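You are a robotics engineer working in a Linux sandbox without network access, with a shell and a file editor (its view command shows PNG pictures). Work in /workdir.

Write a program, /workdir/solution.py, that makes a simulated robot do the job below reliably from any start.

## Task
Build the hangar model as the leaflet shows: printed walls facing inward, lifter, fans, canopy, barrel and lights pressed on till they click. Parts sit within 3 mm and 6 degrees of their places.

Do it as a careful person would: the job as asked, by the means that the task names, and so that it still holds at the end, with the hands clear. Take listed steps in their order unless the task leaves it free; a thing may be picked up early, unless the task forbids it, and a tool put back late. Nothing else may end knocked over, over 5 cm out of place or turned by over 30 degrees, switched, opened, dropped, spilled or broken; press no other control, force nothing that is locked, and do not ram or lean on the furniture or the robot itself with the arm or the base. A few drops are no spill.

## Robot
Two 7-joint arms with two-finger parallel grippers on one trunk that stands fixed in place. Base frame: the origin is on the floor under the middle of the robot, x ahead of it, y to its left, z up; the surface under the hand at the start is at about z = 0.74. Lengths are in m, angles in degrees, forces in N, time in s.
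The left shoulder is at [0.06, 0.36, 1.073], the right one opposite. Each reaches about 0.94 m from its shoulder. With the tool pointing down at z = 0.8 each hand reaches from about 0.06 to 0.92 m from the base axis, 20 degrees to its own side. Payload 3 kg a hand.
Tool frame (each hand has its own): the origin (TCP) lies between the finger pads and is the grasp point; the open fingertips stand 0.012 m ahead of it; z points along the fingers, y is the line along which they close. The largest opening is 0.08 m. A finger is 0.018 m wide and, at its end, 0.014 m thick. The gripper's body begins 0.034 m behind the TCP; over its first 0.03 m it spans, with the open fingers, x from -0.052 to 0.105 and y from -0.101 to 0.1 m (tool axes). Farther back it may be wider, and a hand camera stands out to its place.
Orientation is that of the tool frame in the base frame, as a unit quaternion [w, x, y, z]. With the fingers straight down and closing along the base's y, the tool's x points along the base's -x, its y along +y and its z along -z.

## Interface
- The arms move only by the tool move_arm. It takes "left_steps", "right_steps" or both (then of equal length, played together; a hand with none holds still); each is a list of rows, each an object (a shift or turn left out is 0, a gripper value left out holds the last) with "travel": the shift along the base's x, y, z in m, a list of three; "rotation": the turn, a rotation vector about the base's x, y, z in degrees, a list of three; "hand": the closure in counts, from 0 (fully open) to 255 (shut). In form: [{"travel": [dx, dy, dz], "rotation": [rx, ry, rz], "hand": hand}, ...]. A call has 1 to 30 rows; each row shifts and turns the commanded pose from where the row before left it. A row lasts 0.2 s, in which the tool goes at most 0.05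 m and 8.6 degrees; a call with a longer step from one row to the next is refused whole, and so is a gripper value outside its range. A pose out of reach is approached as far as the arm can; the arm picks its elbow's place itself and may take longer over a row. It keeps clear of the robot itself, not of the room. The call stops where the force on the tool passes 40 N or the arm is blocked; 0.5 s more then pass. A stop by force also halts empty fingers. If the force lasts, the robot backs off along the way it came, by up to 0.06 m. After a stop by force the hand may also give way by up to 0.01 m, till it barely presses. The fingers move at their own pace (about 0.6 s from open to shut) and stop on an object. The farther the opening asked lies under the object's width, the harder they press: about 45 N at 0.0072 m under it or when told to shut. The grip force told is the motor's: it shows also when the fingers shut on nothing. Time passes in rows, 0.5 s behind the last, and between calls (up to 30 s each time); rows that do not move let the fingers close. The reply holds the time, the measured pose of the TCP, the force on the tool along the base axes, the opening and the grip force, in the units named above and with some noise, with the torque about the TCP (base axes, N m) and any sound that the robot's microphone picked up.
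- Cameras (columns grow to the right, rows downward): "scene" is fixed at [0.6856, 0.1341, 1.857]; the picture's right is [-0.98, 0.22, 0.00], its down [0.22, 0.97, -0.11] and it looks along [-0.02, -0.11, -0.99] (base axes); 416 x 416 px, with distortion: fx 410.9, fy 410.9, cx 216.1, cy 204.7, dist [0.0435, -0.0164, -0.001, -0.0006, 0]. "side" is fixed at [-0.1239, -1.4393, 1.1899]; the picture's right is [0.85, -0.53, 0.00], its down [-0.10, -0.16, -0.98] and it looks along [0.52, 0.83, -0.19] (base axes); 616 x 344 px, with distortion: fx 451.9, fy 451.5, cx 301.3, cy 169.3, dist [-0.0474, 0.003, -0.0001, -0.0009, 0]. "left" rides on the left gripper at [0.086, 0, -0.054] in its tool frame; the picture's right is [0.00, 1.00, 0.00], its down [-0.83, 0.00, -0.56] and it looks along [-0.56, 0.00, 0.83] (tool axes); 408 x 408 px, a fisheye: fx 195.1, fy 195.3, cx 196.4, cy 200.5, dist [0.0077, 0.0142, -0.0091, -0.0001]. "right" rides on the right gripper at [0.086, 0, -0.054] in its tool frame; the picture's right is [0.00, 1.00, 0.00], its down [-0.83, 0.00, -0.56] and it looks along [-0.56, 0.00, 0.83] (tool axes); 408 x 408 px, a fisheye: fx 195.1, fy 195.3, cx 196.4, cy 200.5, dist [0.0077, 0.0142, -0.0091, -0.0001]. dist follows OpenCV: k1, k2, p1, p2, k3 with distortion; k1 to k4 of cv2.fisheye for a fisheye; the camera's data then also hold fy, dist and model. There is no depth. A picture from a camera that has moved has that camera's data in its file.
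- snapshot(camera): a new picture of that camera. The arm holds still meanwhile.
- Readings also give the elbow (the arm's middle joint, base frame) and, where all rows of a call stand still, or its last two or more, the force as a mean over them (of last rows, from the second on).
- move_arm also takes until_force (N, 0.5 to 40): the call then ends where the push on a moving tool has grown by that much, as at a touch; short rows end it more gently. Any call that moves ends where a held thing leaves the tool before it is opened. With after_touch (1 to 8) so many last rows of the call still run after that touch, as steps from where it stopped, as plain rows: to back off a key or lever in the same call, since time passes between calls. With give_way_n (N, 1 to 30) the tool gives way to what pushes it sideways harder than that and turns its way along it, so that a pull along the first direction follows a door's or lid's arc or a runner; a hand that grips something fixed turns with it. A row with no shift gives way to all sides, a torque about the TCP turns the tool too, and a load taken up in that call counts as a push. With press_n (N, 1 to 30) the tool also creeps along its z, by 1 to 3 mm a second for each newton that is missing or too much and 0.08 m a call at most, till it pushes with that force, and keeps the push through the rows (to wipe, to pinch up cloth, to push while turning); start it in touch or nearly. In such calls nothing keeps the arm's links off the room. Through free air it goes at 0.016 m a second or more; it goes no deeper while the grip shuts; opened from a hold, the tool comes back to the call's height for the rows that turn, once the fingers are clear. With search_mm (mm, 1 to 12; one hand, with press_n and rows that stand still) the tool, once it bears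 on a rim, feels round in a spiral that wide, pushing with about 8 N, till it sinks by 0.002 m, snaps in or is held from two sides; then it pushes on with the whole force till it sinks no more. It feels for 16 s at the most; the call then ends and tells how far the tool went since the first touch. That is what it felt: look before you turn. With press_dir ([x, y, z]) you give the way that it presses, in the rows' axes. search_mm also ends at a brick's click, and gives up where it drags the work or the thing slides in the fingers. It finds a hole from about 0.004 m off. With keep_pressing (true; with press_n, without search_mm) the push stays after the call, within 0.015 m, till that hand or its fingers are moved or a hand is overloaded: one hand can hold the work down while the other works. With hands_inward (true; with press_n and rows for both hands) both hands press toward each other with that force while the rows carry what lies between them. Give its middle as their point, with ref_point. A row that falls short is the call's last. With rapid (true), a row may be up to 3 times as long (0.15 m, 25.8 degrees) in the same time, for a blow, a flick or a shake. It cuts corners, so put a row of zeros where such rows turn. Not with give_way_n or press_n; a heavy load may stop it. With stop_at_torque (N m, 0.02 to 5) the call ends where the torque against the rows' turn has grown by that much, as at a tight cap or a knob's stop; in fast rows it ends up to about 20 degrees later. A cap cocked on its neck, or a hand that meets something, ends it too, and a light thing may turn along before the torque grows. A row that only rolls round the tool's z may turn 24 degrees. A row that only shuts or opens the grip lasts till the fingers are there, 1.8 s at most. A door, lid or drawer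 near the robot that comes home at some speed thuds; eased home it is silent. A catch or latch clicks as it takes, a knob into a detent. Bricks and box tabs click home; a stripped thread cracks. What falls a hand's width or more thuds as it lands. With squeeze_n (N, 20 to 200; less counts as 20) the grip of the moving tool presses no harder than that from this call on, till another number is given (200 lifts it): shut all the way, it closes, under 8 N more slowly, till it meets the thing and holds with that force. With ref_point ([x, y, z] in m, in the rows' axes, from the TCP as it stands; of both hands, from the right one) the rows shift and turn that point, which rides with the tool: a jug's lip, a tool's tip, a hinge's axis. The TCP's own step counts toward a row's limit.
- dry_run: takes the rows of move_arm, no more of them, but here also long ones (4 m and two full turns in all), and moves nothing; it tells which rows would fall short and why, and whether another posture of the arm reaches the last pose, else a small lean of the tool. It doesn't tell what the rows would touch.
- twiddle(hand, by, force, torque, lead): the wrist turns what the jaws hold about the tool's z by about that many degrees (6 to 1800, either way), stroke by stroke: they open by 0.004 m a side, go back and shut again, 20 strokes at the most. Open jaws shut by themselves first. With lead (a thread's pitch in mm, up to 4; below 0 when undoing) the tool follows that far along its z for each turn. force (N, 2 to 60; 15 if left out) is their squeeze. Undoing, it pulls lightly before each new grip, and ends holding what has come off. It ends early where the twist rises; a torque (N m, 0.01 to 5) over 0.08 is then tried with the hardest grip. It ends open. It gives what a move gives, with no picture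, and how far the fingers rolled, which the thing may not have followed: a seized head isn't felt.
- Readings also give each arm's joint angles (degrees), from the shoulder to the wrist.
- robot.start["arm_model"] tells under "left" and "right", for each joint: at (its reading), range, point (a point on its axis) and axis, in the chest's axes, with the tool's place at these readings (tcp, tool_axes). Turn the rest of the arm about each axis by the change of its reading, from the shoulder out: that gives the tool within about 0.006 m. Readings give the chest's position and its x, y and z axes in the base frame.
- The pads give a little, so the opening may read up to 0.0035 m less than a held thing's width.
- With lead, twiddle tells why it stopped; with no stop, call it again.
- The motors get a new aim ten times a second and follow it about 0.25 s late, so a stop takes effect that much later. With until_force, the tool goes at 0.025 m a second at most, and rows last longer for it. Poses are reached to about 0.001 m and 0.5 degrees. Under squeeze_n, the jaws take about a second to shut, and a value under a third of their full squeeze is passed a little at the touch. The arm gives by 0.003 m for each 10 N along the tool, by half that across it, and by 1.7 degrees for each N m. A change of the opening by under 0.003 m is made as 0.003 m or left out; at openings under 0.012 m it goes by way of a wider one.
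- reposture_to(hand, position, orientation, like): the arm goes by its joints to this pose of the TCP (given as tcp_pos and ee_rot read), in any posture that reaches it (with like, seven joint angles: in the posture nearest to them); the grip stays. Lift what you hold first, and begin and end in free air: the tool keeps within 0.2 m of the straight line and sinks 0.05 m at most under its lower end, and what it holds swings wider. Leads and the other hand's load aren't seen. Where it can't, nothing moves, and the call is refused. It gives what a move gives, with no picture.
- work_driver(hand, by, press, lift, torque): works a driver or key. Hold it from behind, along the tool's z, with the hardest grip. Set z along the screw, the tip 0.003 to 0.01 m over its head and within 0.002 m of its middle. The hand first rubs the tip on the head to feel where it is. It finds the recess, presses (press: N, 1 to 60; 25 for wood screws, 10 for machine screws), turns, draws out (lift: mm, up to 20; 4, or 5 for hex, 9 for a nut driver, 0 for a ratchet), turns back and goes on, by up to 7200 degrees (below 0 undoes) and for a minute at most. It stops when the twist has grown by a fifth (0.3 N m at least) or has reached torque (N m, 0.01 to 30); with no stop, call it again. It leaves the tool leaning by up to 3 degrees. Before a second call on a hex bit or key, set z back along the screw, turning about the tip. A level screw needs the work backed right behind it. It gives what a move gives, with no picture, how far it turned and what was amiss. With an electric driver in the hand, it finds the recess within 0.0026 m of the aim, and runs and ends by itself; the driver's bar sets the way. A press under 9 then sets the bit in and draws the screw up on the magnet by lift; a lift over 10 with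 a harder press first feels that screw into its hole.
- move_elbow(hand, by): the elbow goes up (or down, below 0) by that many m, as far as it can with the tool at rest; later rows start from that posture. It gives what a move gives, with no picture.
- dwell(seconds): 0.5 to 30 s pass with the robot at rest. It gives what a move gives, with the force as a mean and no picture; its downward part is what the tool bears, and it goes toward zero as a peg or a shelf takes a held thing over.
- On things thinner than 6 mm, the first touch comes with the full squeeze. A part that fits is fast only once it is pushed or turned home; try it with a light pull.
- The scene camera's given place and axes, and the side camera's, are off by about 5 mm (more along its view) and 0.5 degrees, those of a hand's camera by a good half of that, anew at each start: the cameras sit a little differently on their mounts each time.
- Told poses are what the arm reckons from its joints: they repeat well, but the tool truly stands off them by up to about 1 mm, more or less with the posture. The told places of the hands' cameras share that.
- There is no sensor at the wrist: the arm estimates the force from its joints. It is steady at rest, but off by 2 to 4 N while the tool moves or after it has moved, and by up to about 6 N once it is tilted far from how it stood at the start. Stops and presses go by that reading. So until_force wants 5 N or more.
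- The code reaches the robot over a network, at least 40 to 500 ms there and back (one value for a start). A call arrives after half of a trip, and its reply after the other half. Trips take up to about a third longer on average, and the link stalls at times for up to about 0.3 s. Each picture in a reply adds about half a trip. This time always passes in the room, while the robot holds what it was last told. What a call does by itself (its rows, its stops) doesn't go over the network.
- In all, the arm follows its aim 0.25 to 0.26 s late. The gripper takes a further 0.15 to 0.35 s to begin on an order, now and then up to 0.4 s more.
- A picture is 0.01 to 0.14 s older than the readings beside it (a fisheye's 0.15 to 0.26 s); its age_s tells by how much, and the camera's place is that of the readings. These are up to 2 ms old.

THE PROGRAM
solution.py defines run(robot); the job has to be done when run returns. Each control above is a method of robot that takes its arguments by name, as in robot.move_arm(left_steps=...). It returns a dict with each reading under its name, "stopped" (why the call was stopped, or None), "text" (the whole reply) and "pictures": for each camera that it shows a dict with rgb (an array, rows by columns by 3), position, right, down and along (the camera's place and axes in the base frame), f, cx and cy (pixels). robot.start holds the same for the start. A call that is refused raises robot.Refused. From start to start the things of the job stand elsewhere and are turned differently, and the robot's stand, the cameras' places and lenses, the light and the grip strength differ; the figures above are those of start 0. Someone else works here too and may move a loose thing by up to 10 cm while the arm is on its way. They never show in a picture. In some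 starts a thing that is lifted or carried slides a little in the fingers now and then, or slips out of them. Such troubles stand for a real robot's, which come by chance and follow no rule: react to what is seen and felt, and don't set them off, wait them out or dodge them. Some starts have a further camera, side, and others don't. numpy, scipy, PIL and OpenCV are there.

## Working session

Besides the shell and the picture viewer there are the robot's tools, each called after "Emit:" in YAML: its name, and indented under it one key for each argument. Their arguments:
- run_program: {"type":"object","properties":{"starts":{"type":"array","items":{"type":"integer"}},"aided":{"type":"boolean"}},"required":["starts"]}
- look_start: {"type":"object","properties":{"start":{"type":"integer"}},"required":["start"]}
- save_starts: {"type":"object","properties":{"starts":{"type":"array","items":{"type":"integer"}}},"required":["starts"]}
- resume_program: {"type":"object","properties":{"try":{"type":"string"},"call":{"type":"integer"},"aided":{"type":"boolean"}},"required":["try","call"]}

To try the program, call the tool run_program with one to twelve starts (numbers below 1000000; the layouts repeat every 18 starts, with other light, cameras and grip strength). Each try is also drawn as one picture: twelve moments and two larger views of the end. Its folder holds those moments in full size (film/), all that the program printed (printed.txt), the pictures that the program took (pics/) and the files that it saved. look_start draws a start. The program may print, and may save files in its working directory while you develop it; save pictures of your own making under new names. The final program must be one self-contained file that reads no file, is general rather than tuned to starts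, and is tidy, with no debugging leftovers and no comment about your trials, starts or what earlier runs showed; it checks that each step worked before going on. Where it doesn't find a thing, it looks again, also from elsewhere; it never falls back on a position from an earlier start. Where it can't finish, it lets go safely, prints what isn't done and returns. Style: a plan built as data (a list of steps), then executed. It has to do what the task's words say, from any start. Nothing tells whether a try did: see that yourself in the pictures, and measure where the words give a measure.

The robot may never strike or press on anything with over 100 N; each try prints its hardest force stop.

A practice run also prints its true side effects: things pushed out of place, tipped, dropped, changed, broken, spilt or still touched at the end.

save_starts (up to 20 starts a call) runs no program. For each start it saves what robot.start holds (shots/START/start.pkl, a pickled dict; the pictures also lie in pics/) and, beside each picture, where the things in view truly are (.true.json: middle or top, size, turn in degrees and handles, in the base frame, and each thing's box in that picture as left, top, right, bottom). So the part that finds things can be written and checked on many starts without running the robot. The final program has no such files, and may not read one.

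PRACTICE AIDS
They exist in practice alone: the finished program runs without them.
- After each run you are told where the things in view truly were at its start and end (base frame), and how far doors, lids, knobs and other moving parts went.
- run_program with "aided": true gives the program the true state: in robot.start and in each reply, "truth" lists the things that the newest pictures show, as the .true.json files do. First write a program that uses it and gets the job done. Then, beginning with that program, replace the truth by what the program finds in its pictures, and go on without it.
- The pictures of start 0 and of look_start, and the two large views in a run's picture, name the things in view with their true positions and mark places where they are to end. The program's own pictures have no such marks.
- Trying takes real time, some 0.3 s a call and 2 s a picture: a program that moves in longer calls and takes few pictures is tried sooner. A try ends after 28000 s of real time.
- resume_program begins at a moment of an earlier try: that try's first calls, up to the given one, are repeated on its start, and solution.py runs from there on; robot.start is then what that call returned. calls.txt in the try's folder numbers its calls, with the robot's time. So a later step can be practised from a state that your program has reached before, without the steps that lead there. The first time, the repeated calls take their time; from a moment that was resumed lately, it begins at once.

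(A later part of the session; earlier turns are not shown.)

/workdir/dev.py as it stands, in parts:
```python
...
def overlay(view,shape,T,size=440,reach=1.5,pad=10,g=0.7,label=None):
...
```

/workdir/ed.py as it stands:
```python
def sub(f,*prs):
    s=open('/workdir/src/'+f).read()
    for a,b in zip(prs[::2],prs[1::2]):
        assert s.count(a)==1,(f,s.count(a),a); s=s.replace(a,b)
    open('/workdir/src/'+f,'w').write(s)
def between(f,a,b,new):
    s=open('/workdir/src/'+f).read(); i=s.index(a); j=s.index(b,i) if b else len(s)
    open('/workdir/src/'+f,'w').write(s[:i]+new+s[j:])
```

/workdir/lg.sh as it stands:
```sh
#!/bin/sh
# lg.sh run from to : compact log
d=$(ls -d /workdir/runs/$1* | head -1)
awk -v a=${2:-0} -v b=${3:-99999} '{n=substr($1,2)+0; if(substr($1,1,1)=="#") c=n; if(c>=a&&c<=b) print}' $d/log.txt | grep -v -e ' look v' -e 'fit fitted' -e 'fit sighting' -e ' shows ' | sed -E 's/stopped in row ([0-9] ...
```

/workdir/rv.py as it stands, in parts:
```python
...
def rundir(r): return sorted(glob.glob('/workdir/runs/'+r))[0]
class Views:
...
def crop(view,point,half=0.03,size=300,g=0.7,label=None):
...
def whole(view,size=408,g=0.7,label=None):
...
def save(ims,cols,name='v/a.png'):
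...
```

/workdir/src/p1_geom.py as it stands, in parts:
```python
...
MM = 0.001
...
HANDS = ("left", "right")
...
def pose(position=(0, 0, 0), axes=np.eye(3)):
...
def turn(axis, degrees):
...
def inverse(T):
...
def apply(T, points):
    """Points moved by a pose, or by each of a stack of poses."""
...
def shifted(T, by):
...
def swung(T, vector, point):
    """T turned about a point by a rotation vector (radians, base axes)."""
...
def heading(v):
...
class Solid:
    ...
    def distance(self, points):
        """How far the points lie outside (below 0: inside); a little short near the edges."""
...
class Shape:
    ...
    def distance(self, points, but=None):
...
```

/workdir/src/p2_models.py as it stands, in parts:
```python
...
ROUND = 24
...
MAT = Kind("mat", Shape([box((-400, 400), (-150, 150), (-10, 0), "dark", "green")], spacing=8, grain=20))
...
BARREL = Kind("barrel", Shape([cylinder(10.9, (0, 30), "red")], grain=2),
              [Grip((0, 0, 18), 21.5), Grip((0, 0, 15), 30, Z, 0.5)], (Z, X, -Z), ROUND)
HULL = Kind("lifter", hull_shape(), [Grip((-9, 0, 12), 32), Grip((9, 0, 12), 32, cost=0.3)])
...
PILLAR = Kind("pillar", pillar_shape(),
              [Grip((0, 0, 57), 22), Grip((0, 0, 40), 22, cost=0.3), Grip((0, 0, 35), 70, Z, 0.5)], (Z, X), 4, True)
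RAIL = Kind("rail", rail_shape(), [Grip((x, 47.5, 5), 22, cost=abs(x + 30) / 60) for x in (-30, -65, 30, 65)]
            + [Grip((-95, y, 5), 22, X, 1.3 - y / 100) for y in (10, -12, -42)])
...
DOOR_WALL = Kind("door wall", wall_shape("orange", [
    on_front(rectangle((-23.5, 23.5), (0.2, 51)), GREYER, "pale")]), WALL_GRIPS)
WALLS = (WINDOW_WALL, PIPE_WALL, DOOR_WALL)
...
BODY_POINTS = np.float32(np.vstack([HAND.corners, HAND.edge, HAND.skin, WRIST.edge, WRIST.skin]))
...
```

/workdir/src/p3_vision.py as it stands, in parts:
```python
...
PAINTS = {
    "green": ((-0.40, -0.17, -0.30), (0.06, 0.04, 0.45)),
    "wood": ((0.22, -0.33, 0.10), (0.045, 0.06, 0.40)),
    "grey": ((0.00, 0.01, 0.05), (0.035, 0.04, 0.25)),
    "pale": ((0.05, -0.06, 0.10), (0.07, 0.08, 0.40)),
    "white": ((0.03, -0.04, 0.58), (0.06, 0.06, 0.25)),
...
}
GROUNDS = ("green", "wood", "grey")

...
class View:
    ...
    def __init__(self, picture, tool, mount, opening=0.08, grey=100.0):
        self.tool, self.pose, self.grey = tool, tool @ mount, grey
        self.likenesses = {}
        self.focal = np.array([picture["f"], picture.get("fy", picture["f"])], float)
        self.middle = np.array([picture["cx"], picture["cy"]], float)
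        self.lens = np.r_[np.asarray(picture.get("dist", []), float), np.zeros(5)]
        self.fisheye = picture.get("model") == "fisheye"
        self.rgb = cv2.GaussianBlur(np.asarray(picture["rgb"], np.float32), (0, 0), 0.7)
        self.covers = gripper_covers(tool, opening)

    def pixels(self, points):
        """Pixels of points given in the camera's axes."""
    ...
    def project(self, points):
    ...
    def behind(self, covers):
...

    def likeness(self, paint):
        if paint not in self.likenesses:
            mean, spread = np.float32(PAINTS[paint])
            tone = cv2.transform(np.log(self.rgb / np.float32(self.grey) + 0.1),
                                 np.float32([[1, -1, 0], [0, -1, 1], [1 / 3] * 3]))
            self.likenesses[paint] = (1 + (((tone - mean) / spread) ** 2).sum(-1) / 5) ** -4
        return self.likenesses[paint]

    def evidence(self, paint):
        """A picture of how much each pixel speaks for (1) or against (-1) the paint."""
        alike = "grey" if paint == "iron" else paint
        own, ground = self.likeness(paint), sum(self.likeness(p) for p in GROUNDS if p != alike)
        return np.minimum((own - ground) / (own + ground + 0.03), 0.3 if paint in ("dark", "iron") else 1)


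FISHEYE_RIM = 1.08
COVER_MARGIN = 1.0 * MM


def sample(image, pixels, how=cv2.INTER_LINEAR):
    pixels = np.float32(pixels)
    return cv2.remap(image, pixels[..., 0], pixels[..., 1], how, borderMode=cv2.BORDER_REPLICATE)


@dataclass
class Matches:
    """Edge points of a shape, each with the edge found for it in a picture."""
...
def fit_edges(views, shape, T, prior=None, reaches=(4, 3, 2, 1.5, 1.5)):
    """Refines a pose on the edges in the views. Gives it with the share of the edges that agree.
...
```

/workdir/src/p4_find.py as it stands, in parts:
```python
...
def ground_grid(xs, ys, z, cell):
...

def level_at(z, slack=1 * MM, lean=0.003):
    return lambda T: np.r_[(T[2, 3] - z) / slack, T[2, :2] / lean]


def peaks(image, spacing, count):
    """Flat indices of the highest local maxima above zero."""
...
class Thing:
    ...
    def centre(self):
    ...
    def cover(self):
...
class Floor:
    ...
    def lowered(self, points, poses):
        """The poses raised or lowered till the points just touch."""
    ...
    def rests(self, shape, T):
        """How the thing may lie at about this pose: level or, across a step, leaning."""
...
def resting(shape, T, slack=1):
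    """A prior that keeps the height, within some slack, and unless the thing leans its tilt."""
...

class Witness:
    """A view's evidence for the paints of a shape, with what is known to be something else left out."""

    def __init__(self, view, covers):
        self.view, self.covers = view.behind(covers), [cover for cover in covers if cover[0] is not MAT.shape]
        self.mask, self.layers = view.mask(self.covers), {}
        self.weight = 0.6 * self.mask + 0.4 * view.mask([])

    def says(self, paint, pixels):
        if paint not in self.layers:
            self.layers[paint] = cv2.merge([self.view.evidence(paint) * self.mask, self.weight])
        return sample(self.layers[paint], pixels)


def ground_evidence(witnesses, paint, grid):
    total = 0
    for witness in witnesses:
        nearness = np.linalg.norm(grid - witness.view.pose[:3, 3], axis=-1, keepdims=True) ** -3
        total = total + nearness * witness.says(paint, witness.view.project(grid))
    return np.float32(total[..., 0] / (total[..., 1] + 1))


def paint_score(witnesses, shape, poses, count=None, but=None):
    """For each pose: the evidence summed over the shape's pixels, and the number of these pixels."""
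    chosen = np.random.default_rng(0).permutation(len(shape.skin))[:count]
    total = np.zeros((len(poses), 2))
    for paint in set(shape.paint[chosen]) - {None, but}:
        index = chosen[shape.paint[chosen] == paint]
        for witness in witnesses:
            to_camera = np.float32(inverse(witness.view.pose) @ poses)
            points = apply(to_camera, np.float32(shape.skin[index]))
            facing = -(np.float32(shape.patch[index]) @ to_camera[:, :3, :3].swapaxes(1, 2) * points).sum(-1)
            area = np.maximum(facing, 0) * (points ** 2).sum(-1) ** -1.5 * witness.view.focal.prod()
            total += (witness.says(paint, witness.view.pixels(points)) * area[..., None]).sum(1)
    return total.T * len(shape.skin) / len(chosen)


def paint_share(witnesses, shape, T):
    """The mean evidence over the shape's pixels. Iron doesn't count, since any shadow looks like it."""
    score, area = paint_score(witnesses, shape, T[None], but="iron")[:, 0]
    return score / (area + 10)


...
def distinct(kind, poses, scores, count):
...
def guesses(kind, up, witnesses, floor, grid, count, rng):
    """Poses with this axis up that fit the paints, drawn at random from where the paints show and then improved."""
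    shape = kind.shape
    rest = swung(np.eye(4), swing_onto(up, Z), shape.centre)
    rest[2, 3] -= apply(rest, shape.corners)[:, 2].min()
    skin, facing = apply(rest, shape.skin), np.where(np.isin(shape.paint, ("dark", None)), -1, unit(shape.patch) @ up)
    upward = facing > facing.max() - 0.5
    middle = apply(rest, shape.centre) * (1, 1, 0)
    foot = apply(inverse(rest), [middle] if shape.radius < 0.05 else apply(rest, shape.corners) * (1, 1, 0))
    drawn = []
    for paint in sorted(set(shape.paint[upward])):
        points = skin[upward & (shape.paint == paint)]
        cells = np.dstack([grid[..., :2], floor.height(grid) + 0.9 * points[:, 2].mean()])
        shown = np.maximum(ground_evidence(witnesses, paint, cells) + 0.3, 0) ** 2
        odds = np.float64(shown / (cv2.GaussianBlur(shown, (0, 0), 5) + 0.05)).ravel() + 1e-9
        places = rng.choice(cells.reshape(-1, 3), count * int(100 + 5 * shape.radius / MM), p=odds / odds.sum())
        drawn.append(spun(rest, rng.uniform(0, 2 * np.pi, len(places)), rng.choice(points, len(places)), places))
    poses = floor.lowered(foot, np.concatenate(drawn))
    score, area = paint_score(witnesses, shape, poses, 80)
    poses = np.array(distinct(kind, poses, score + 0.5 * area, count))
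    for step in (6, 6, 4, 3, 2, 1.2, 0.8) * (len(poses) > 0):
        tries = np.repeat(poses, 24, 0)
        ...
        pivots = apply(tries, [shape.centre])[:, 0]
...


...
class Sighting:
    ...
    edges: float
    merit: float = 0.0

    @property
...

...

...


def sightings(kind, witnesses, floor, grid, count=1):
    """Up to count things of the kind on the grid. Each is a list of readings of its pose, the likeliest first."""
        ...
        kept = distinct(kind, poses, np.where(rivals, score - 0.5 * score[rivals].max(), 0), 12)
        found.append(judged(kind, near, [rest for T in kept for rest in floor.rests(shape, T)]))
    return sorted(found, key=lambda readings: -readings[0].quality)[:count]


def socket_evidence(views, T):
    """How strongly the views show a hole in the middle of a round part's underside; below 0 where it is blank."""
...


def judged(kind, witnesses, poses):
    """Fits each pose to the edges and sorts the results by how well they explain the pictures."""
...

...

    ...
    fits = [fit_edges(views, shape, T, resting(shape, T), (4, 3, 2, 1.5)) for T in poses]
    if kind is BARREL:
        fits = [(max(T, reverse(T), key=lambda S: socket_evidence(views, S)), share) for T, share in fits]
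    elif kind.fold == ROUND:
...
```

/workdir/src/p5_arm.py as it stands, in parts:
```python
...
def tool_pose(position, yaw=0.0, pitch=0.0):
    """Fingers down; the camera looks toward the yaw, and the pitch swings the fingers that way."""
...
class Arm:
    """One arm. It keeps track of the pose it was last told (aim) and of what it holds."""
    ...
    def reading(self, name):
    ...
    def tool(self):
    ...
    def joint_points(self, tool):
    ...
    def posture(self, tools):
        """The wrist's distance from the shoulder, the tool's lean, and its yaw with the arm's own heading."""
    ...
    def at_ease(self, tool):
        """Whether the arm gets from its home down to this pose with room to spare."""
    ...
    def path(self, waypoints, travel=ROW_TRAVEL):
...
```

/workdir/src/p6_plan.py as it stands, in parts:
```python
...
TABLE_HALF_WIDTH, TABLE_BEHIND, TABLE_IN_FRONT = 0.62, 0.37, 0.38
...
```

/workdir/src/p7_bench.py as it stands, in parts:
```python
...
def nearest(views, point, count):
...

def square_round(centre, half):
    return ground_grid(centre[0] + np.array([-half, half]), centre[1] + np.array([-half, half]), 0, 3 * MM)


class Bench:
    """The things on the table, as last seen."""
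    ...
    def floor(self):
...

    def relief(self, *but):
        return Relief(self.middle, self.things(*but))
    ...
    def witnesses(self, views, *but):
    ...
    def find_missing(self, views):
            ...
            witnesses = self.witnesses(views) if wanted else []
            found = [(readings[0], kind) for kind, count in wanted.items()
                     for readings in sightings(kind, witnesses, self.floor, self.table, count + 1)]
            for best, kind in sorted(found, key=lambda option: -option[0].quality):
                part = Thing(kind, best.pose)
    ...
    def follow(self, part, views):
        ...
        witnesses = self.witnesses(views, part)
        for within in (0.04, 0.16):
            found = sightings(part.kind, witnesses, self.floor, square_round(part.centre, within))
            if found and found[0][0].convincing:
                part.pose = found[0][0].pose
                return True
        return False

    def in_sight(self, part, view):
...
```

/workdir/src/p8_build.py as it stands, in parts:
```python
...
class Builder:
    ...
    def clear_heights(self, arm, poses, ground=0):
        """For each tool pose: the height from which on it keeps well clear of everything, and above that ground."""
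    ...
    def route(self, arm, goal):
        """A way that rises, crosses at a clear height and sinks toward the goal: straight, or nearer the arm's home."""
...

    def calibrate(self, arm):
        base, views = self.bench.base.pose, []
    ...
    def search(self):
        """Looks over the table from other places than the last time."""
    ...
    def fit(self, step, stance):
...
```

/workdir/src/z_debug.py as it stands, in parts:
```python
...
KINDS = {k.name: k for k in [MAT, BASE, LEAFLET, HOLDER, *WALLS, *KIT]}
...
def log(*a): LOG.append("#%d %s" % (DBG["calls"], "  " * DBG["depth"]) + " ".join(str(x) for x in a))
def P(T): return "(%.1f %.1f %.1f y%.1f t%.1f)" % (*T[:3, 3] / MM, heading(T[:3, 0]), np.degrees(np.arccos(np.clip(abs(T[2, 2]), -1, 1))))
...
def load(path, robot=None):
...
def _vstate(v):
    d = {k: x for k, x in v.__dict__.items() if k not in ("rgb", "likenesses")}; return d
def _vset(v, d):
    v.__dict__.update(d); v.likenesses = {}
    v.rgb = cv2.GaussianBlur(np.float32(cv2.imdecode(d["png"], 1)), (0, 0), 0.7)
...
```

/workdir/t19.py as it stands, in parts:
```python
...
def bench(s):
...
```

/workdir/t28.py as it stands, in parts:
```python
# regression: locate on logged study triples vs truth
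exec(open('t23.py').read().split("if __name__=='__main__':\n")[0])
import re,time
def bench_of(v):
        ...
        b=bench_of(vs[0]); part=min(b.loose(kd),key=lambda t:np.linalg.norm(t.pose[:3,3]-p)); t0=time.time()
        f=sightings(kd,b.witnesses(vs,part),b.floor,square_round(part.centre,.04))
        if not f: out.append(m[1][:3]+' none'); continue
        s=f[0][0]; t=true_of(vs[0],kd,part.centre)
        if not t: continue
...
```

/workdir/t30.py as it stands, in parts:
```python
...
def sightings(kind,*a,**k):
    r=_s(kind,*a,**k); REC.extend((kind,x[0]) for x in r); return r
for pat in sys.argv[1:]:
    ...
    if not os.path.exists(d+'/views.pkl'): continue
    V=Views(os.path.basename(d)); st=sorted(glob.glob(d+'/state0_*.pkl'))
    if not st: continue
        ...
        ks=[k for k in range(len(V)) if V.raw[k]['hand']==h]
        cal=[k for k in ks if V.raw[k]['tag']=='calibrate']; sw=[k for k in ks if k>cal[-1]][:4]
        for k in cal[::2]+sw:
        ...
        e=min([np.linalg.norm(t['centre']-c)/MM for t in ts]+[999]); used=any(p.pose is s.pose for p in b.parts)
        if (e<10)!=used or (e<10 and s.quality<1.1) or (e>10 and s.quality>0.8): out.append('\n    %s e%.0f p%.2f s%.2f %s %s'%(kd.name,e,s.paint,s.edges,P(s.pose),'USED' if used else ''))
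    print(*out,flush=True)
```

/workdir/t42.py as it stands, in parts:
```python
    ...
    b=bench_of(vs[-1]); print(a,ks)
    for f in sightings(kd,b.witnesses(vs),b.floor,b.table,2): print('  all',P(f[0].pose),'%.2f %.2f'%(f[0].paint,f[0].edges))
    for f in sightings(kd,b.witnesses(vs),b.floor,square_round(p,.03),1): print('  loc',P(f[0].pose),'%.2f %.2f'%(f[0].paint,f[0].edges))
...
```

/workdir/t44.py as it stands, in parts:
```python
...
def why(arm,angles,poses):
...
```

View /workdir/v/a.png

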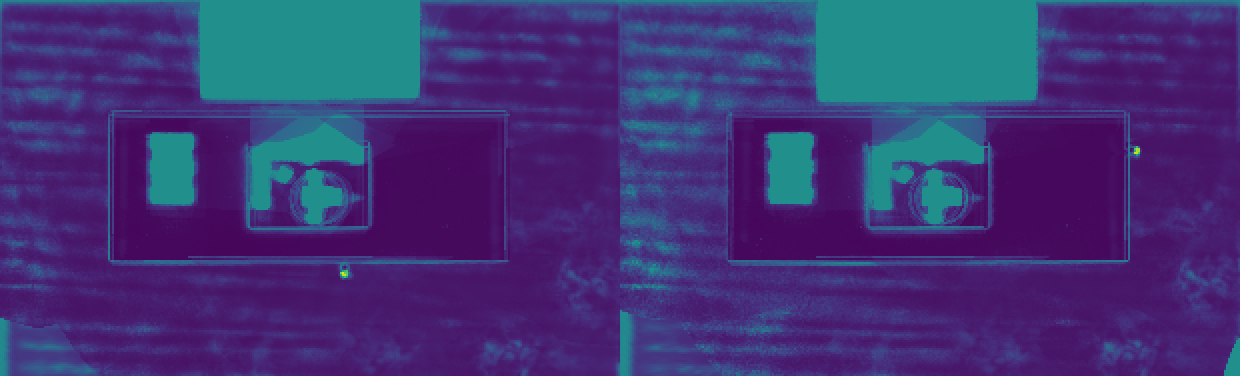

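```bash
cd /workdir; python3 t28.py '020*' > /tmp/t28_old.txt & sed -i 's/sw=\[k for k in ks if k>cal\[-1\]\]\[:4\]/sw=[k for k in ks if k>cal[-1]][:6 if d>="runs\/020" else 4]/' t30.py; /usr/bin/time -v python3 t30.py '020*' 2>&1 | grep -v "^\s*[A-LN-Z].*: " ; wait; cat > e1.py <<'EOF'
from ed import *
between('p4_find.py','class Witness:','def paint_share(','''class Witness:
    """A view's evidence for the paints of a shape, with what is known to be something else left out."""

    def __init__(self, view, covers):
        self.view, self.covers = view.behind(covers), [cover for cover in covers if cover[0] is not MAT.shape]
        mask = view.mask(self.covers)
        self.masks = cv2.merge([mask, 0.6 * mask + 0.4 * view.mask([])])

    def says(self, paint, pixels, goodwill):
        """For each pixel: the evidence, with the goodwill added where it is in sight, and the pixel's weight."""
        said = sample(self.masks, pixels)
        said[..., 0] *= sample(self.view.evidence(paint), pixels) + goodwill
        return said


def ground_evidence(witnesses, paint, grid, goodwill=0.0):
    total = 0
    for witness in witnesses:
        nearness = np.linalg.norm(grid - witness.view.pose[:3, 3], axis=-1, keepdims=True) ** -3
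        total = total + nearness * witness.says(paint, witness.view.project(grid), goodwill)
    return np.float32(total[..., 0] / (total[..., 1] + 1))


def paint_score(witnesses, shape, poses, count=None, but=None, goodwill=0.0):
    """For each pose: the evidence summed over the shape's pixels, and the number of these pixels."""
    chosen = np.random.default_rng(0).permutation(len(shape.skin))[:count]
    total = np.zeros((len(poses), 2))
    for paint in set(shape.paint[chosen]) - {None, but}:
        index = chosen[shape.paint[chosen] == paint]
        for witness in witnesses:
            to_camera = np.float32(inverse(witness.view.pose) @ poses)
            points = apply(to_camera, np.float32(shape.skin[index]))
            facing = -(np.float32(shape.patch[index]) @ to_camera[:, :3, :3].swapaxes(1, 2) * points).sum(-1)
            area = np.maximum(facing, 0) * (points ** 2).sum(-1) ** -1.5 * witness.view.focal.prod()
            total += (witness.says(paint, witness.view.pixels(points), goodwill) * area[..., None]).sum(1)
    return total.T * len(shape.skin) / len(chosen)


''')
sub('p4_find.py','np.maximum(ground_evidence(witnesses, paint, cells) + 0.3, 0) ** 2','np.maximum(ground_evidence(witnesses, paint, cells, 0.3), 0) ** 3',
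'''    score, area = paint_score(witnesses, shape, poses, 80)
    poses = np.array(distinct(kind, poses, score + 0.5 * area, count))
''','''    score, area = paint_score(witnesses, shape, poses, 80, goodwill=0.5)
    poses = np.array(distinct(kind, poses, score / np.sqrt(area + 50), count))
''',
'''    if kind is BARREL:
        fits = [(max(''','''    T, share = max(fits, key=lambda fit: fit[1])
    if share < 0.55:
        fits.append(leaning_fit(views, floor, shape, T))
    if kind is BARREL:
        fits = [(max(''',
'def judged(kind, witnesses, poses):','''def leaning_fit(views, floor, shape, T):
    """The best fit with one side of the thing propped up. Its share is docked for the freedom that it has."""
    tilts = [turn(Z, angle)[:3, 0] * rise * MM / shape.radius for angle in range(0, 360, 45) for rise in (4, 9)]
    poses = [floor.lowered(shape.edge, swung(T, tilt, apply(T, shape.centre))) for tilt in tilts]
    T, share = max((fit_edges(views, shape, S, resting(shape, S, 5)) for S in poses), key=lambda fit: fit[1])
    return T, share - 0.1


def judged(kind, witnesses, floor, poses):''',
'judged(kind, near, [rest','judged(kind, near, floor, [rest')
between('p3_vision.py','    def likeness(self, paint):','FISHEYE_RIM = ','''    def evidence(self, paint):
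        """A picture of how much each pixel speaks for (1) or against (-1) the paint."""
        if paint not in self.evidences:
            tone = cv2.transform(np.log(self.rgb / np.float32(self.grey) + 0.1),
                                 np.float32([[1, -1, 0], [0, -1, 1], [1 / 3] * 3]))
            alike = "grey" if paint == "iron" else paint
            own, ground = likeness(tone, paint), sum(likeness(tone, other) for other in GROUNDS if other != alike)
            most = 0.3 if paint in ("dark", "iron") else 1
            self.evidences[paint] = np.minimum((own - ground) / (own + ground + 0.03), most)
        return self.evidences[paint]


def likeness(tone, paint):
    mean, spread = np.float32(PAINTS[paint])
    return (1 + (((tone - mean) / spread) ** 2).sum(-1) / 5) ** -4


''')
sub('p3_vision.py','self.likenesses = {}','self.evidences = {}')
EOF
python3 e1.py; sed -i 's/"likenesses"/"evidences"/; s/v.likenesses/v.evidences/' src/z_debug.py rv.py; grep -n likenesses *.py src/* | cut -c1-80
```

```text
bash: line 399: /usr/bin/time: No such file or directory
e1.py:81:sub('p3_vision.py','self.likenesses = {}','self.evidences = {}')
solution.py:456:        self.likenesses = {}
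solution.py:522:        if paint not in self.likenesses:
solution.py:526:            self.likenesses[paint] = (1 + (((tone - mean) / spre
solution.py:527:        return self.likenesses[paint]
solution.py:2180:    d = {k: x for k, x in v.__dict__.items() if k not in ("rgb"
solution.py:2182:    v.__dict__.update(d); v.likenesses = {}
```

```bash
cd /workdir; echo "import resource; print('MB',resource.getrusage(resource.RUSAGE_SELF).ru_maxrss//1024)" >> t30.py; python3 t28.py '020*' > /tmp/t28_new.txt & python3 t30.py '020*'; wait; python3 - <<'EOF'
a=open('/tmp/t28_old.txt').read().split('\n'); b=open('/tmp/t28_new.txt').read().split('\n')
import re
for x,y in zip(a,b):
    print(x[:12])
    for p,q in zip(x[12:].split(' | '),y[12:].split(' | ')):
        m=re.search(r'e(\S+) t(\d+)/(\d+)',p); n=re.search(r'e(\S+) t(\d+)/(\d+)',q)
        if not m or not n or any(float(k[1])>1.3 or min(abs(int(k[2])-int(k[3])),abs(180-int(k[2])-int(k[3]))+999*(p[:3]!='pil'))>2 for k in (m,n)): print('   ',p,' => ',q)
EOF
```

```text
020_start32 45s miss ['light'] 
    rail e95 p0.45 s0.57 (830.8 -364.6 750.0 y90.0 t0.0)  
    canopy e221 p-0.00 s0.42 (526.9 -206.5 759.9 y146.6 t78.6)  
    light e67 p0.02 s0.41 (525.8 -218.4 771.5 y-103.6 t162.6)  
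    fan e196 p0.09 s0.48 (518.1 -211.5 760.5 y125.4 t90.0) 
020_start33 45s miss [] 
    rail e95 p0.46 s0.57 (830.8 -315.0 750.0 y90.0 t0.0)  
    fan e129 p0.10 s0.48 (736.6 -460.9 750.4 y-71.5 t90.0) 
020_start39 42s miss [] 
    rail e94 p0.45 s0.55 (880.5 -314.4 750.0 y90.1 t0.0)  
    fan e93 p0.14 s0.45 (642.6 -459.7 752.4 y-91.9 t180.0) 
020_start40 38s miss ['pillar', 'light'] 
    rail e94 p0.46 s0.57 (830.3 -314.6 749.9 y90.0 t0.0)  
    canopy e591 p0.22 s0.33 (526.9 305.2 763.5 y-8.7 t180.0)  
    light e80 p0.62 s0.51 (571.8 -456.6 740.0 y-102.5 t0.0)  
    fan e149 p0.11 s0.44 (702.7 -389.7 762.4 y142.8 t180.0) 
020_start44 41s miss ['fan'] 
    rail e95 p0.44 s0.59 (830.1 -264.6 749.9 y90.1 t0.0)  
    light e139 p0.02 s0.43 (655.3 -239.1 750.0 y-120.6 t0.0)  
    fan e8 p0.13 s0.46 (818.5 -333.3 745.4 y-47.5 t30.9)  
    fan e107 p0.08 s0.47 (630.3 -237.9 760.5 y121.3 t90.0) 
020_start46 44s miss ['pillar', 'pillar', 'light'] 
    rail e94 p0.49 s0.52 (830.0 -366.0 750.0 y90.3 t0.0)  
    canopy e798 p0.20 s0.39 (586.3 290.3 763.5 y-172.3 t180.0)  
    fan e236 p0.15 s0.55 (848.8 -450.2 750.4 y45.9 t90.0) 
020_start49 39s miss ['light'] 
    rail e94 p0.48 s0.68 (930.4 -264.7 749.8 y90.1 t0.0)  
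    fan e154 p0.03 s0.45 (742.8 -135.7 760.4 y9.5 t90.0) 
MB 524
020_start32 
    fan v67 e1.4 t90/85 p0.63 s0.53 h0.06/0.00  =>  fan v67 e0.8 t85/85 p0.65 s0.67 h0.05/0.00
    fan v73 e0.5 t90/85 p0.64 s0.64 h0.06/0.00  =>  fan v73 e0.5 t90/85 p0.64 s0.64 h0.06/0.00
    pil v115 e2.3 t0/0 p0.75 s0.37  =>  pil v115 e0.9 t0/0 p0.82 s0.69
020_start33 
    bar v37 e0.5 t90/68 p0.79 s0.34 h0.00/-0.05  =>  bar v37 e0.6 t68/68 p0.86 s0.68 h0.00/-0.09
    bar v42 e4.4 t90/68 p0.81 s0.38 h-0.01/0.00  =>  bar v42 e0.4 t68/68 p0.86 s0.71 h0.00/-0.11
020_start39 
020_start40 
    fan v64 e0.6 t90/85 p0.61 s0.60 h0.06/0.00  =>  fan v64 e0.6 t90/85 p0.61 s0.60 h0.06/0.00
020_start44 
    fan none  =>  fan none
    pil v91 e0.4 t0/0 p0.79 s0.72  =>  pil v91 e2.4 t0/0 p0.72 s0.33
020_start46 
    bar v37 e1.8 t90/90 p0.85 s0.71 h0.05/0.00  =>  bar v37 e1.8 t90/90 p0.85 s0.71 h0.05/0.00
    lif v57 e1.4 t0/0 p0.79 s0.59  =>  lif v57 e1.4 t0/0 p0.79 s0.59
    rai v173 e1.8 t0/0 p0.89 s0.79  =>  rai v173 e1.8 t0/0 p0.89 s0.79
020_start49 
    pil v114 e1.5 t0/0 p0.75 s0.77  =>  pil v114 e1.5 t0/0 p0.75 s0.77

      =>  
```

```bash
cd /workdir; cat > t47.py <<'EOF'
# why does the survey miss a part: run
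exec(open('t28.py').read().split("if __name__=='__main__':\n for")[0])
def survey_views(r):
    d=rundir(r); V=Views(r); B=load(sorted(glob.glob(d+'/state0_*.pkl'))[0]); arms={a.hand:a for a in B.arms}; vs=[]
    for h in HANDS:
        ks=[k for k in range(len(V)) if V.raw[k]['hand']==h]
        cal=[k for k in ks if V.raw[k]['tag']=='calibrate']; sw=[k for k in ks if k>cal[-1]][:6 if r>='020' else 4]
        for k in cal[::2]+sw:
            v=V[k]; v.pose=v.tool@arms[h].mount; v.grey=arms[h].grey; vs.append(v)
    return vs,B
if __name__=='__main__':
  ims=[]
  for a in sys.argv[1:]:
    r,kn,x,y,z=a.split(','); kd=KINDS[kn]; p=np.array([x,y,z],float); vs,B=survey_views(r); b=B.bench
    order=[RAIL,HULL,PILLAR]; known=list(WALLS)+(order[:order.index(kd)] if kd in order else order)
    b.parts=[t for t in b.parts if t.kind in known]; W=b.witnesses(vs); print(a)
    near=nearest(vs,p,5)
    for v in near: ims.append(crop(v,p,max(.03,1.5*kd.shape.radius),160,label='%d %s'%(v.n,(v.pose[:3,3]*100).round().astype(int))))
    ims+=[np.zeros((160,160,3),np.uint8)]*(5-len(near))
    g=square_round(p,.08); paint={'light':'amber','pillar':'slate','fan':'orange','canopy':'blue','barrel':'red'}[kn]
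    ims.append(cv2.resize(cv2.applyColorMap(np.uint8((ground_evidence(W,paint,g+Z*(p[2]+.028*(p[2]>.78)))+1)*127)[::-1,::-1],cv2.COLORMAP_VIRIDIS),(160,160),interpolation=0))
    rng=np.random.default_rng(1)
    for up in kd.ups:
        ps=np.array(guesses(kd,up,W,b.floor,b.table,18,rng))
        if not len(ps): continue
        s,a=paint_score(W,kd.shape,ps); s2,a2=paint_score(W,kd.shape,ps,but='iron')
        for i,(T,*x) in enumerate(zip(ps,s,a,s2,a2)):
            d=np.linalg.norm(apply(T,kd.shape.centre)-p)
            if d<.025: print('  ',i,P(T),np.round(x),round(d,3))
    for f in sightings(kd,W,b.floor,square_round(p,.03),1): print('  loc',P(f[0].pose),'%.2f %.2f'%(f[0].paint,f[0].edges))
  save(ims,6)
EOF
python3 t47.py 020_start32,light,.493,-.161,.748 020_start40,pillar,.527,.303,.785 020_start40,light,.643,-.492,.748 020_start44,fan,.824,-.341,.746 020_start46,pillar,.588,.287,.785 020_start46,light,.735,-.501,.748 020_start49,light,.751,-.137,.76
```

```text
020_start32,light,.493,-.161,.748
  loc (502.0 -161.1 748.1 y-175.2 t90.0) 0.62 0.63
020_start40,pillar,.527,.303,.785
   8 (528.6 304.1 750.0 y52.9 t0.0) [2392. 3170. 2392. 3170.] 0.002
   9 (528.1 302.8 750.0 y-125.0 t0.0) [2417. 3169. 2417. 3169.] 0.001
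  loc (526.9 303.3 750.1 y-126.4 t0.0) 0.75 0.66
020_start40,light,.643,-.492,.748
  loc (643.4 -502.0 748.1 y-85.8 t90.0) 0.73 0.77
020_start44,fan,.824,-.341,.746
   6 (823.3 -339.7 740.0 y-59.7 t0.0) [148. 832. 148. 832.] 0.001
   4 (824.0 -339.0 752.4 y52.9 t180.0) [ -4. 840.  -4. 840.] 0.002
  loc (820.4 -339.4 740.0 y120.1 t0.0) 0.12 0.36
020_start46,pillar,.588,.287,.785
  loc (586.9 287.0 750.0 y117.1 t0.0) 0.78 0.60
020_start46,light,.735,-.501,.748
  loc (736.2 -491.3 748.3 y-9.1 t91.5) 0.69 0.52
020_start49,light,.751,-.137,.76
   0 (750.9 -137.6 750.0 y-143.7 t0.0) [ 774. 1876.  750. 1044.] 0.001
  loc (750.4 -136.6 750.0 y-138.3 t0.0) 0.73 0.58
```

View /workdir/v/a.png

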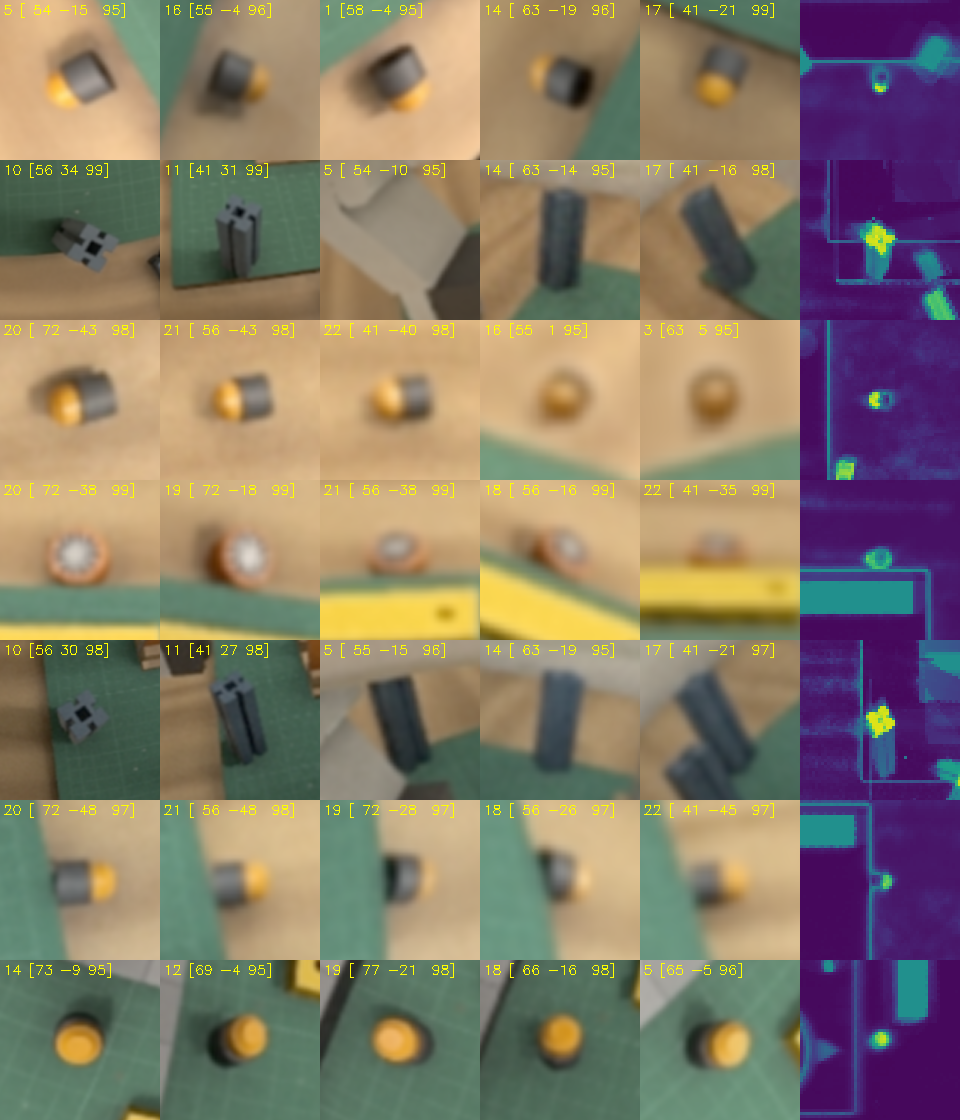

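```bash
cd /workdir; cat > e1.py <<'EOF'
from ed import *
between('p4_find.py','def sightings(','def socket_evidence(','''NO_SIGHTING = Sighting(np.eye(4), 0, 0)


def sighting_near(kind, witnesses, floor, place):
    """The likeliest pose of a thing of the kind that lies at about this place."""
    shape, rng, grid = kind.shape, np.random.default_rng(1), square_round(place, 0.012 + kind.shape.radius / 2)
    poses = np.array([T for up in kind.ups for T in guesses(kind, up, witnesses, floor, grid, 10, rng)])
    if not len(poses):
        return NO_SIGHTING
    score = paint_score(witnesses, shape, poses, goodwill=0.1)[0]
    for other, T in witnesses[0].covers:
        score *= other.distance(apply(inverse(T) @ poses, shape.skin[::8])).min(1) > -3 * MM
    kept = [rest for T in distinct(kind, poses, score - 0.5 * score.max(), 12) for rest in floor.rests(shape, T)]
    return judged(kind, witnesses[:3], floor, kept) if kept else NO_SIGHTING


def sightings(kind, witnesses, floor, grid, count=1):
    """What is to be seen at the places where the kind's main paint shows most, the best first."""
    shape, found = kind.shape, []
    paint = Counter(paint for paint in shape.paint if paint not in SHADOWY).most_common(1)[0][0]
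    levels = np.array([np.dstack([grid[..., :2], floor.height(grid) + 0.85 * height])
                       for height in {round(np.ptp(shape.corners @ up), 3) for up in kind.ups}])
    shown = np.array([cv2.GaussianBlur(ground_evidence(witnesses, paint, level, 0.15), (3, 3), 0) for level in levels])
    for cell in zip(*np.unravel_index(peaks(shown.max(0), 6, 4 + 3 * count), grid.shape[:2])):
        place = levels[(shown.argmax(0)[cell], *cell)]
        near = sorted((witness for witness in witnesses if witness.sees(place)),
                      key=lambda witness: np.linalg.norm(witness.view.pose[:3, 3] - place))
        if near and not any(seen.quality > 1.6 and shape.distance(apply(inverse(seen.pose), place)) < 6 * MM
                            for seen in found):
            found.append(sighting_near(kind, near[:4], floor, place))
    return sorted(found, key=lambda seen: -seen.quality)


''')
between('p4_find.py','def leaning_fit(',None,'''def refits(views, floor, shape, T):
    """Fits from poses nearby, and with one side of the thing propped up; that freedom is docked from the share."""
    ways = [turn(Z, angle)[:3, 0] * MM for angle in range(0, 360, 45)]
    beside = [shifted(T, 2.5 * way) for way in ways]
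    propped = [floor.lowered(shape.edge, swung(T, way * rise / shape.radius, apply(T, shape.centre)))
               for way in ways for rise in (4, 9)]
    for poses, slack, docked in ((beside, 1, 0), (propped, 5, 0.1)):
        S, share = max((fit_edges(views, shape, S, resting(shape, S, slack)) for S in poses), key=lambda fit: fit[1])
        yield S, share - docked


def judged(kind, witnesses, floor, poses):
    """Fits each pose to the edges. Gives the result that explains the pictures best."""
    shape, views = kind.shape, [witness.view for witness in witnesses]

    def reverse(T):
        return swung(T, np.pi * T[:3, 0], apply(T, shape.centre))

    if kind is PILLAR:
        poses = [T @ turn(Z, a) for T in poses for a in (range(0, 90, 15) if T[2, 2] > 0.9 else [0])]
    fits = [fit_edges(views, shape, T, resting(shape, T), (4, 3, 2, 1.5)) for T in poses]
    T, share = max(fits, key=lambda fit: fit[1])
    if 0.2 < share < 0.55:
        fits += refits(views, floor, shape, T)
    if kind is BARREL:
        fits = [(max(T, reverse(T), key=lambda S: socket_evidence(views, S)), share) for T, share in fits]
    elif kind.fold == ROUND:
        T = reverse(max(fits, key=lambda fit: fit[1])[0])
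        fits.append(fit_edges(views, shape, T, resting(shape, T), (2, 1.5)))
    score, area = paint_score(witnesses, shape, np.array([T for T, _ in fits]))
    T, share = fits[np.argmax(0.5 * score / (area.max() + 1) + [share for _, share in fits])]
    return Sighting(T, paint_share(witnesses, shape, T), share)
''')
sub('p4_find.py','    merit: float = 0.0\n','',
'''    def says(self, paint, pixels, goodwill):''','''    def sees(self, point):
        return sample(self.masks, self.view.project(point)[None, None])[0, 0, 0] > 0.5

    def says(self, paint, pixels, goodwill):''',
'''def level_at(''','''def square_round(centre, half):
    return ground_grid(centre[0] + np.array([-half, half]), centre[1] + np.array([-half, half]), 0, 3 * MM)


def level_at(''')
sub('p3_vision.py','most = 0.3 if paint in ("dark", "iron") else 1','most = 0.3 if paint in SHADOWY else 1',
'GROUNDS = ("green", "wood", "grey")','GROUNDS, SHADOWY = ("green", "wood", "grey"), ("dark", "iron")')
between('p7_bench.py','def square_round(','class Bench','')
sub('p7_bench.py','''            found = [(readings[0], kind) for kind, count in wanted.items()
                     for readings in sightings(kind, witnesses, self.floor, self.table, count + 1)]
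''','''            found = [(seen, kind) for kind, count in wanted.items()
                     for seen in sightings(kind, witnesses, self.floor, self.table, count)]
''','''        for within in (0.04, 0.16):
            found = sightings(part.kind, witnesses, self.floor, square_round(part.centre, within))
            if found and found[0][0].convincing:
                part.pose = found[0][0].pose
                return True
        return False
''','''        found = [sighting_near(part.kind, witnesses, self.floor, part.centre)]
        if found[0].quality < PLAIN:
            found += sightings(part.kind, witnesses, self.floor, square_round(part.centre, 0.16))
        best = max(found, key=lambda seen: seen.quality * seen.convincing)
        if best.convincing:
            part.pose = best.pose
        return best.convincing
''')
sub('p4_find.py','seen.quality > 1.6 and','seen.quality > PLAIN and','NO_SIGHTING = Sighting(np.eye(4), 0, 0)\n','NO_SIGHTING = Sighting(np.eye(4), 0, 0)\nPLAIN = 1.6\n')
EOF
python3 e1.py
python3 - <<'EOF'
s=open('t28.py').read()
s=s.replace("f=sightings(kd,b.witnesses(vs,part),b.floor,square_round(part.centre,.04))","s=sighting_near(kd,b.witnesses(vs,part),b.floor,part.centre)").replace("if not f:","if s is NO_SIGHTING:").replace("s=f[0][0]; ","")
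open('t28.py','w').write(s)
s=open('t30.py').read().replace("(kind,x[0])","(kind,x)").replace("if (e<10)!=used or (e<10 and s.quality<1.1) or (e>10 and s.quality>0.8)","if (used and (e>4 or s.quality<1.2)) or (e>25 and s.convincing and not any(map(Thing(kd,s.pose).overlaps,b.parts)))")
open('t30.py','w').write(s)
open('cmp28.py','w').write('''
import re,sys
for x in sys.stdin:
    print(x[:12].strip(),len(x.split(' | ')))
    for p in x[12:].strip().split(' | '):
        k=re.search(r'e(\\S+) t(\\d+)/(\\d+)',p)
        if not k or float(k[1])>1.9 or min(abs(int(k[2])-int(k[3])),abs(180-int(k[2])-int(k[3]))+999*(p[:3]!='pil'))>3: print('   ',p)
''')
EOF
(python3 t28.py '020*' '018*' | python3 cmp28.py > /tmp/a.txt) & python3 t30.py '020*' '018*'; wait; cat /tmp/a.txt
```

```text
020_start32 72s miss [] 
    canopy e999 p0.20 s0.41 (1045.5 535.5 752.8 y-65.8 t90.0) 
020_start33 82s miss [] 
    lifter e555 p0.52 s0.25 (1076.1 -517.4 740.0 y0.0 t0.0)  
    barrel e499 p0.59 s0.52 (237.8 -446.4 750.8 y92.6 t90.0) 
020_start39 73s miss [] 
    barrel e357 p0.50 s0.44 (287.1 -469.2 750.8 y96.7 t90.0) 
020_start40 71s miss [] 
    lifter e675 p0.61 s0.26 (1075.6 -655.5 740.0 y2.0 t0.0)  
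    barrel e472 p0.39 s0.55 (232.6 -428.2 770.0 y-155.4 t180.0) 
020_start44 83s miss ['fan'] 
    lifter e467 p0.50 s0.28 (343.7 -654.1 740.0 y-89.9 t0.0)  
    barrel e451 p0.65 s0.62 (233.1 -420.4 740.0 y-14.7 t0.0) 
020_start46 69s miss []
020_start49 72s miss []
Still running in the background as job /tmp/bash_jobs.1000/a5c44419abd7 (pid 6941).
```

```bash
cd /workdir; sleep 240; cat /tmp/bash_jobs.1000/a5c44419abd7/stdout | tail -n +16
```

```text
018_start19 69s miss ['fan'] 
    barrel e471 p0.57 s0.45 (237.3 -516.4 750.8 y95.7 t90.0)  
    fan e999 p0.22 s0.32 (1034.2 558.2 750.4 y-105.1 t90.0) USED
018_start24 65s miss [] 
    barrel e360 p0.59 s0.53 (279.3 -362.9 740.0 y111.9 t0.0)  
    fan e790 p0.27 s0.30 (726.2 707.6 750.4 y75.3 t90.0) 
018_start26 90s miss [] 
    lifter e898 p0.51 s0.39 (501.1 677.8 740.0 y87.7 t0.0)  
    fan e821 p0.38 s0.35 (375.2 658.3 750.4 y-75.5 t90.0) USED
018_start29 80s miss []
MB 478
020_start32 14
    fan v73 e0.5 t90/85 p0.64 s0.63 h0.06/0.00
020_start33 2
020_start39 14
020_start40 16
    fan v64 e0.6 t90/85 p0.61 s0.60 h0.06/0.00
020_start44 15
    fan none
020_start46 15
020_start49 17
018_start19 4
018_start24 11
018_start26 4
018_start29 17
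    bar none
```

```bash
cd /workdir; cat > e1.py <<'EOF'
from ed import *
sub('p7_bench.py','''        best = max(found, key=lambda seen: seen.quality * seen.convincing)
        if best.convincing:
            part.pose = best.pose
        return best.convincing
''','''        merits = [(seen.quality + 0.3 * (seen is found[0])) * seen.convincing * self.on_table(seen.pose)
                  for seen in found]
        if any(merits):
            part.pose = found[np.argmax(merits)].pose
        return any(merits)
''','''                     for seen in sightings(kind, witnesses, self.floor, self.table, count)]
''','''                     for seen in sightings(kind, witnesses, self.floor, self.table, count) if self.on_table(seen.pose)]
''','''    def relief(self, *but):''','''    def on_table(self, T):
        return bool((np.abs(T[:2, 3] - self.middle[:2]) < np.array([TABLE_BEHIND, TABLE_HALF_WIDTH]) - 0.02).all())

    def relief(self, *but):''')
EOF
python3 e1.py; ./lg.sh 020_start46 272 292 | grep -v "^#[0-9]* fit"; ./lg.sh 020_start46 594 606 | grep -v " \. [lr] "; grep -n "#605.*sighting" runs/020_start46/log.txt
```

```text
#272 . r 4 [0. 0. 0.] hand=0 -> [ 519.9 -359.6 1133.2] F [-2.1, -0.6, 0.1] op80.0 
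#273 . r 28 [ 185.98 -71.8 -322.42] -> [ 705.9 -431.8 810.6] F [-1.3, -1.2, 1.4] op80.0 
#275 . r 14 [ -81.84 -136.12 0. ] -> [ 624.2 -567.9 810.3] F [-2.0, -2.4, 1.6] op80.0 ELBOW[0.2899, -0.423, 1.296] 
#277 . r 12 [81.63 38.9 0. ] -> [ 705.8 -528.7 810.4] F [-2.4, -0.2, 1.4] op80.0 
#278 follow canopy(622.6 -500.8 752.8 y-55.9 t90.0) [v81 v82 v83]
#278 = True 1.6s
#278 = True 0.1s
#278 plan canopy(624.1 -501.0 752.9 y176.4 t90.0) (639.1 -122.1 785.7 y-89.6 t0.1) next_transfer
#280 = T8.9 right(623.9 -510.9 760.9 y-91.0 t20.0) c1.3 op36 > right(633.5 -441.4 766.9 y90.0 t50.0) c2.4 op36 False 1.2s
#280 pick canopy(624.1 -501.0 752.9 y176.4 t90.0) right(623.9 -510.9 760.9 y-91.0 t20.0) c1.3 op36
#281 . r 4 [0. 0. 0.] hand=140 -> [ 705.7 -528.7 810.4] F [-2.5, 0.1, 1.4] op35.7 
#282 . r 26 [-81.91 17.85 -9.57] -> [ 623.9 -511.6 800.9] F [-1.9, -1.3, 1.2] op35.7 ELBOW[0.268, -0.4979, 1.2831] 
#283 = True 0.1s
#284 . r 17 [ 0.24 0.97 -36.96] uf=11 -> [ 624. -509.9 764.2] F [-2.0, -1.0, 1.8] op35.7 ELBOW[0.2821, -0.507, 1.2618] 
#285 . r 4 [ 0.14 -0.73 -3.26] -> [ 624.7 -510.8 760.8] F [-2.7, -0.8, 1.3] op35.7 ELBOW[0.284, -0.5078, 1.2588] 
#286 = True 0.1s
#287 . r 4 [0. 0. 0.] hand=255 -> [ 624.6 -510.9 760.8] F [-2.7, -0.9, 1.4] op19.4 ELBOW[0.284, -0.5078, 1.2588] 
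#288 . r 6 [ 0. 0. 25.] -> [ 624.3 -511. 786. ] F [-1.5, -1.1, -0.8] op19.4 ELBOW[0.274, -0.5029, 1.2741] 
#288 set_down right(633.5 -441.4 766.9 y90.0 t50.0) c2.4 op36
#289 . r 22 [-104.25 150.93 347.21] -> [ 520.5 -359.7 1133.6] F [-1.9, -1.6, -1.4] op19.4 
#290 . r repo 0 0.0 hand=right position=[0.5200440000000001, -0.359776, 1.1329] orientation=[0, 0, 1, 0] like=[0.8064264695422989, -17.490458371153327, -0.751334297235595
#290 TROUBLE the right arm has no clear way
#290 free_hands
#290 set_down right(623.9 -510.9 760.9 y-91.0 t20.0) c1.3 op36
#291 . r 29 [ 103.87 -150.46 -348.83] -> [ 624.1 -509.8 783.6] F [-1.2, -1.7, 0.8] op19.4 ELBOW[0.3019, -0.4302, 1.28] 
#292 . r 1 [ 0. 0. -3.87] uf=12 -> [ 624.4 -509.7 780.1] F [-1.2, -1.1, 0.8] op19.4 ELBOW[0.3041, -0.4308, 1.2781] 
#598 follow door wall(645.2 184.8 755.9 y-90.0 t0.0) [v160 v161 v162]
#598 = True 0.2s
#598 = True 0.2s
#598 plan door wall(645.2 184.8 755.9 y-90.0 t0.0) (722.9 -138.0 765.2 y-89.9 t0.1) next_transfer
#602 = T4.2 right(645.2 164.8 822.4 y-90.0 t0.0) c1.8 op19 > right(723.0 -157.9 831.8 y-89.9 t0.1) c1.4 op19 True 0.4s
#602 pick door wall(645.2 184.8 755.9 y-90.0 t0.0) right(645.2 164.8 822.4 y-90.0 t0.0) c1.8 op19
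#605 fit resting_pose door wall (644.6 181.4 755.9 y-88.6 t0.0) [3.43 -0.57 0.00 | -0.00 -0.00 1.37] 0.32
#605 TROUBLE the door wall isn't where it was
#605 free_hands
```

```bash
cd /workdir; ./lg.sh 020_start46 599 625 | grep "dry\|= T[0-9]\|resting"; cat > /tmp/x.py <<'EOF'
exec(open('t44.py').read().split("if __name__")[0])
B=load('runs/020_start46/trouble290.pkl'); arm=B.arms[1]
T=max((tool_pose((.6335,-.4414,.7869),y,p) for y in (90,-90) for p in (50,-50) if abs(heading(tool_pose((0,0,0),y,p)[:3,0])-90)<1),key=lambda T:arm.at_ease(shifted(T,-Z*.02)))
print(T, arm.at_ease(shifted(T,-Z*.02)),arm.posture(T))
Arm.can_follow=lambda a,r:print([P(x) for x in r],why(a,a.reading('joint angles'),a.path(r)))
B.route(arm,T); print(B.clear_heights(arm,[T]), arm.joint_points(T)[:,1].min(),apply(T,BODY_POINTS)[:,1].min(), B.bench.middle)
V=Views('020_start46'); k=[i for i in range(len(V)) if V.raw[i]['call']==605][0]; v=V[k]
W=[T for kd,T,_ in v.things if kd is DOOR_WALL][0]
save([whole(v),overlay(v,DOOR_WALL.shape,W,408)],2)
EOF
python3 /tmp/x.py
```

```text
#602 = T4.2 right(645.2 164.8 822.4 y-90.0 t0.0) c1.8 op19 > right(723.0 -157.9 831.8 y-89.9 t0.1) c1.4 op19 True 0.4s
#605 fit resting_pose door wall (644.6 181.4 755.9 y-88.6 t0.0) [3.43 -0.57 0.00 | -0.00 -0.00 1.37] 0.32
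#622 = T5.2 right(645.2 164.8 822.4 y-90.0 t0.0) c2.3 op19 > right(723.4 -158.6 831.6 y-89.7 t0.2) c1.9 op19 True 0.4s
#625 fit resting_pose door wall (647.0 183.6 755.9 y-89.4 t0.0) [1.27 1.89 -0.02 | 0.00 -0.00 0.53] 0.90
[[-0.    1.   -0.    0.63]
 [ 0.64  0.    0.77 -0.44]
 [ 0.77  0.   -0.64  0.79]
 [ 0.    0.    0.    1.  ]] True (np.float64(0.5531803649810889), np.float64(49.999999999999986), np.float64(-90.0), np.float64(-23.619164488657127))
[1.88] -0.6490409397169701 -0.7021201378312776 [ 0.66 -0.09  0.76]
```

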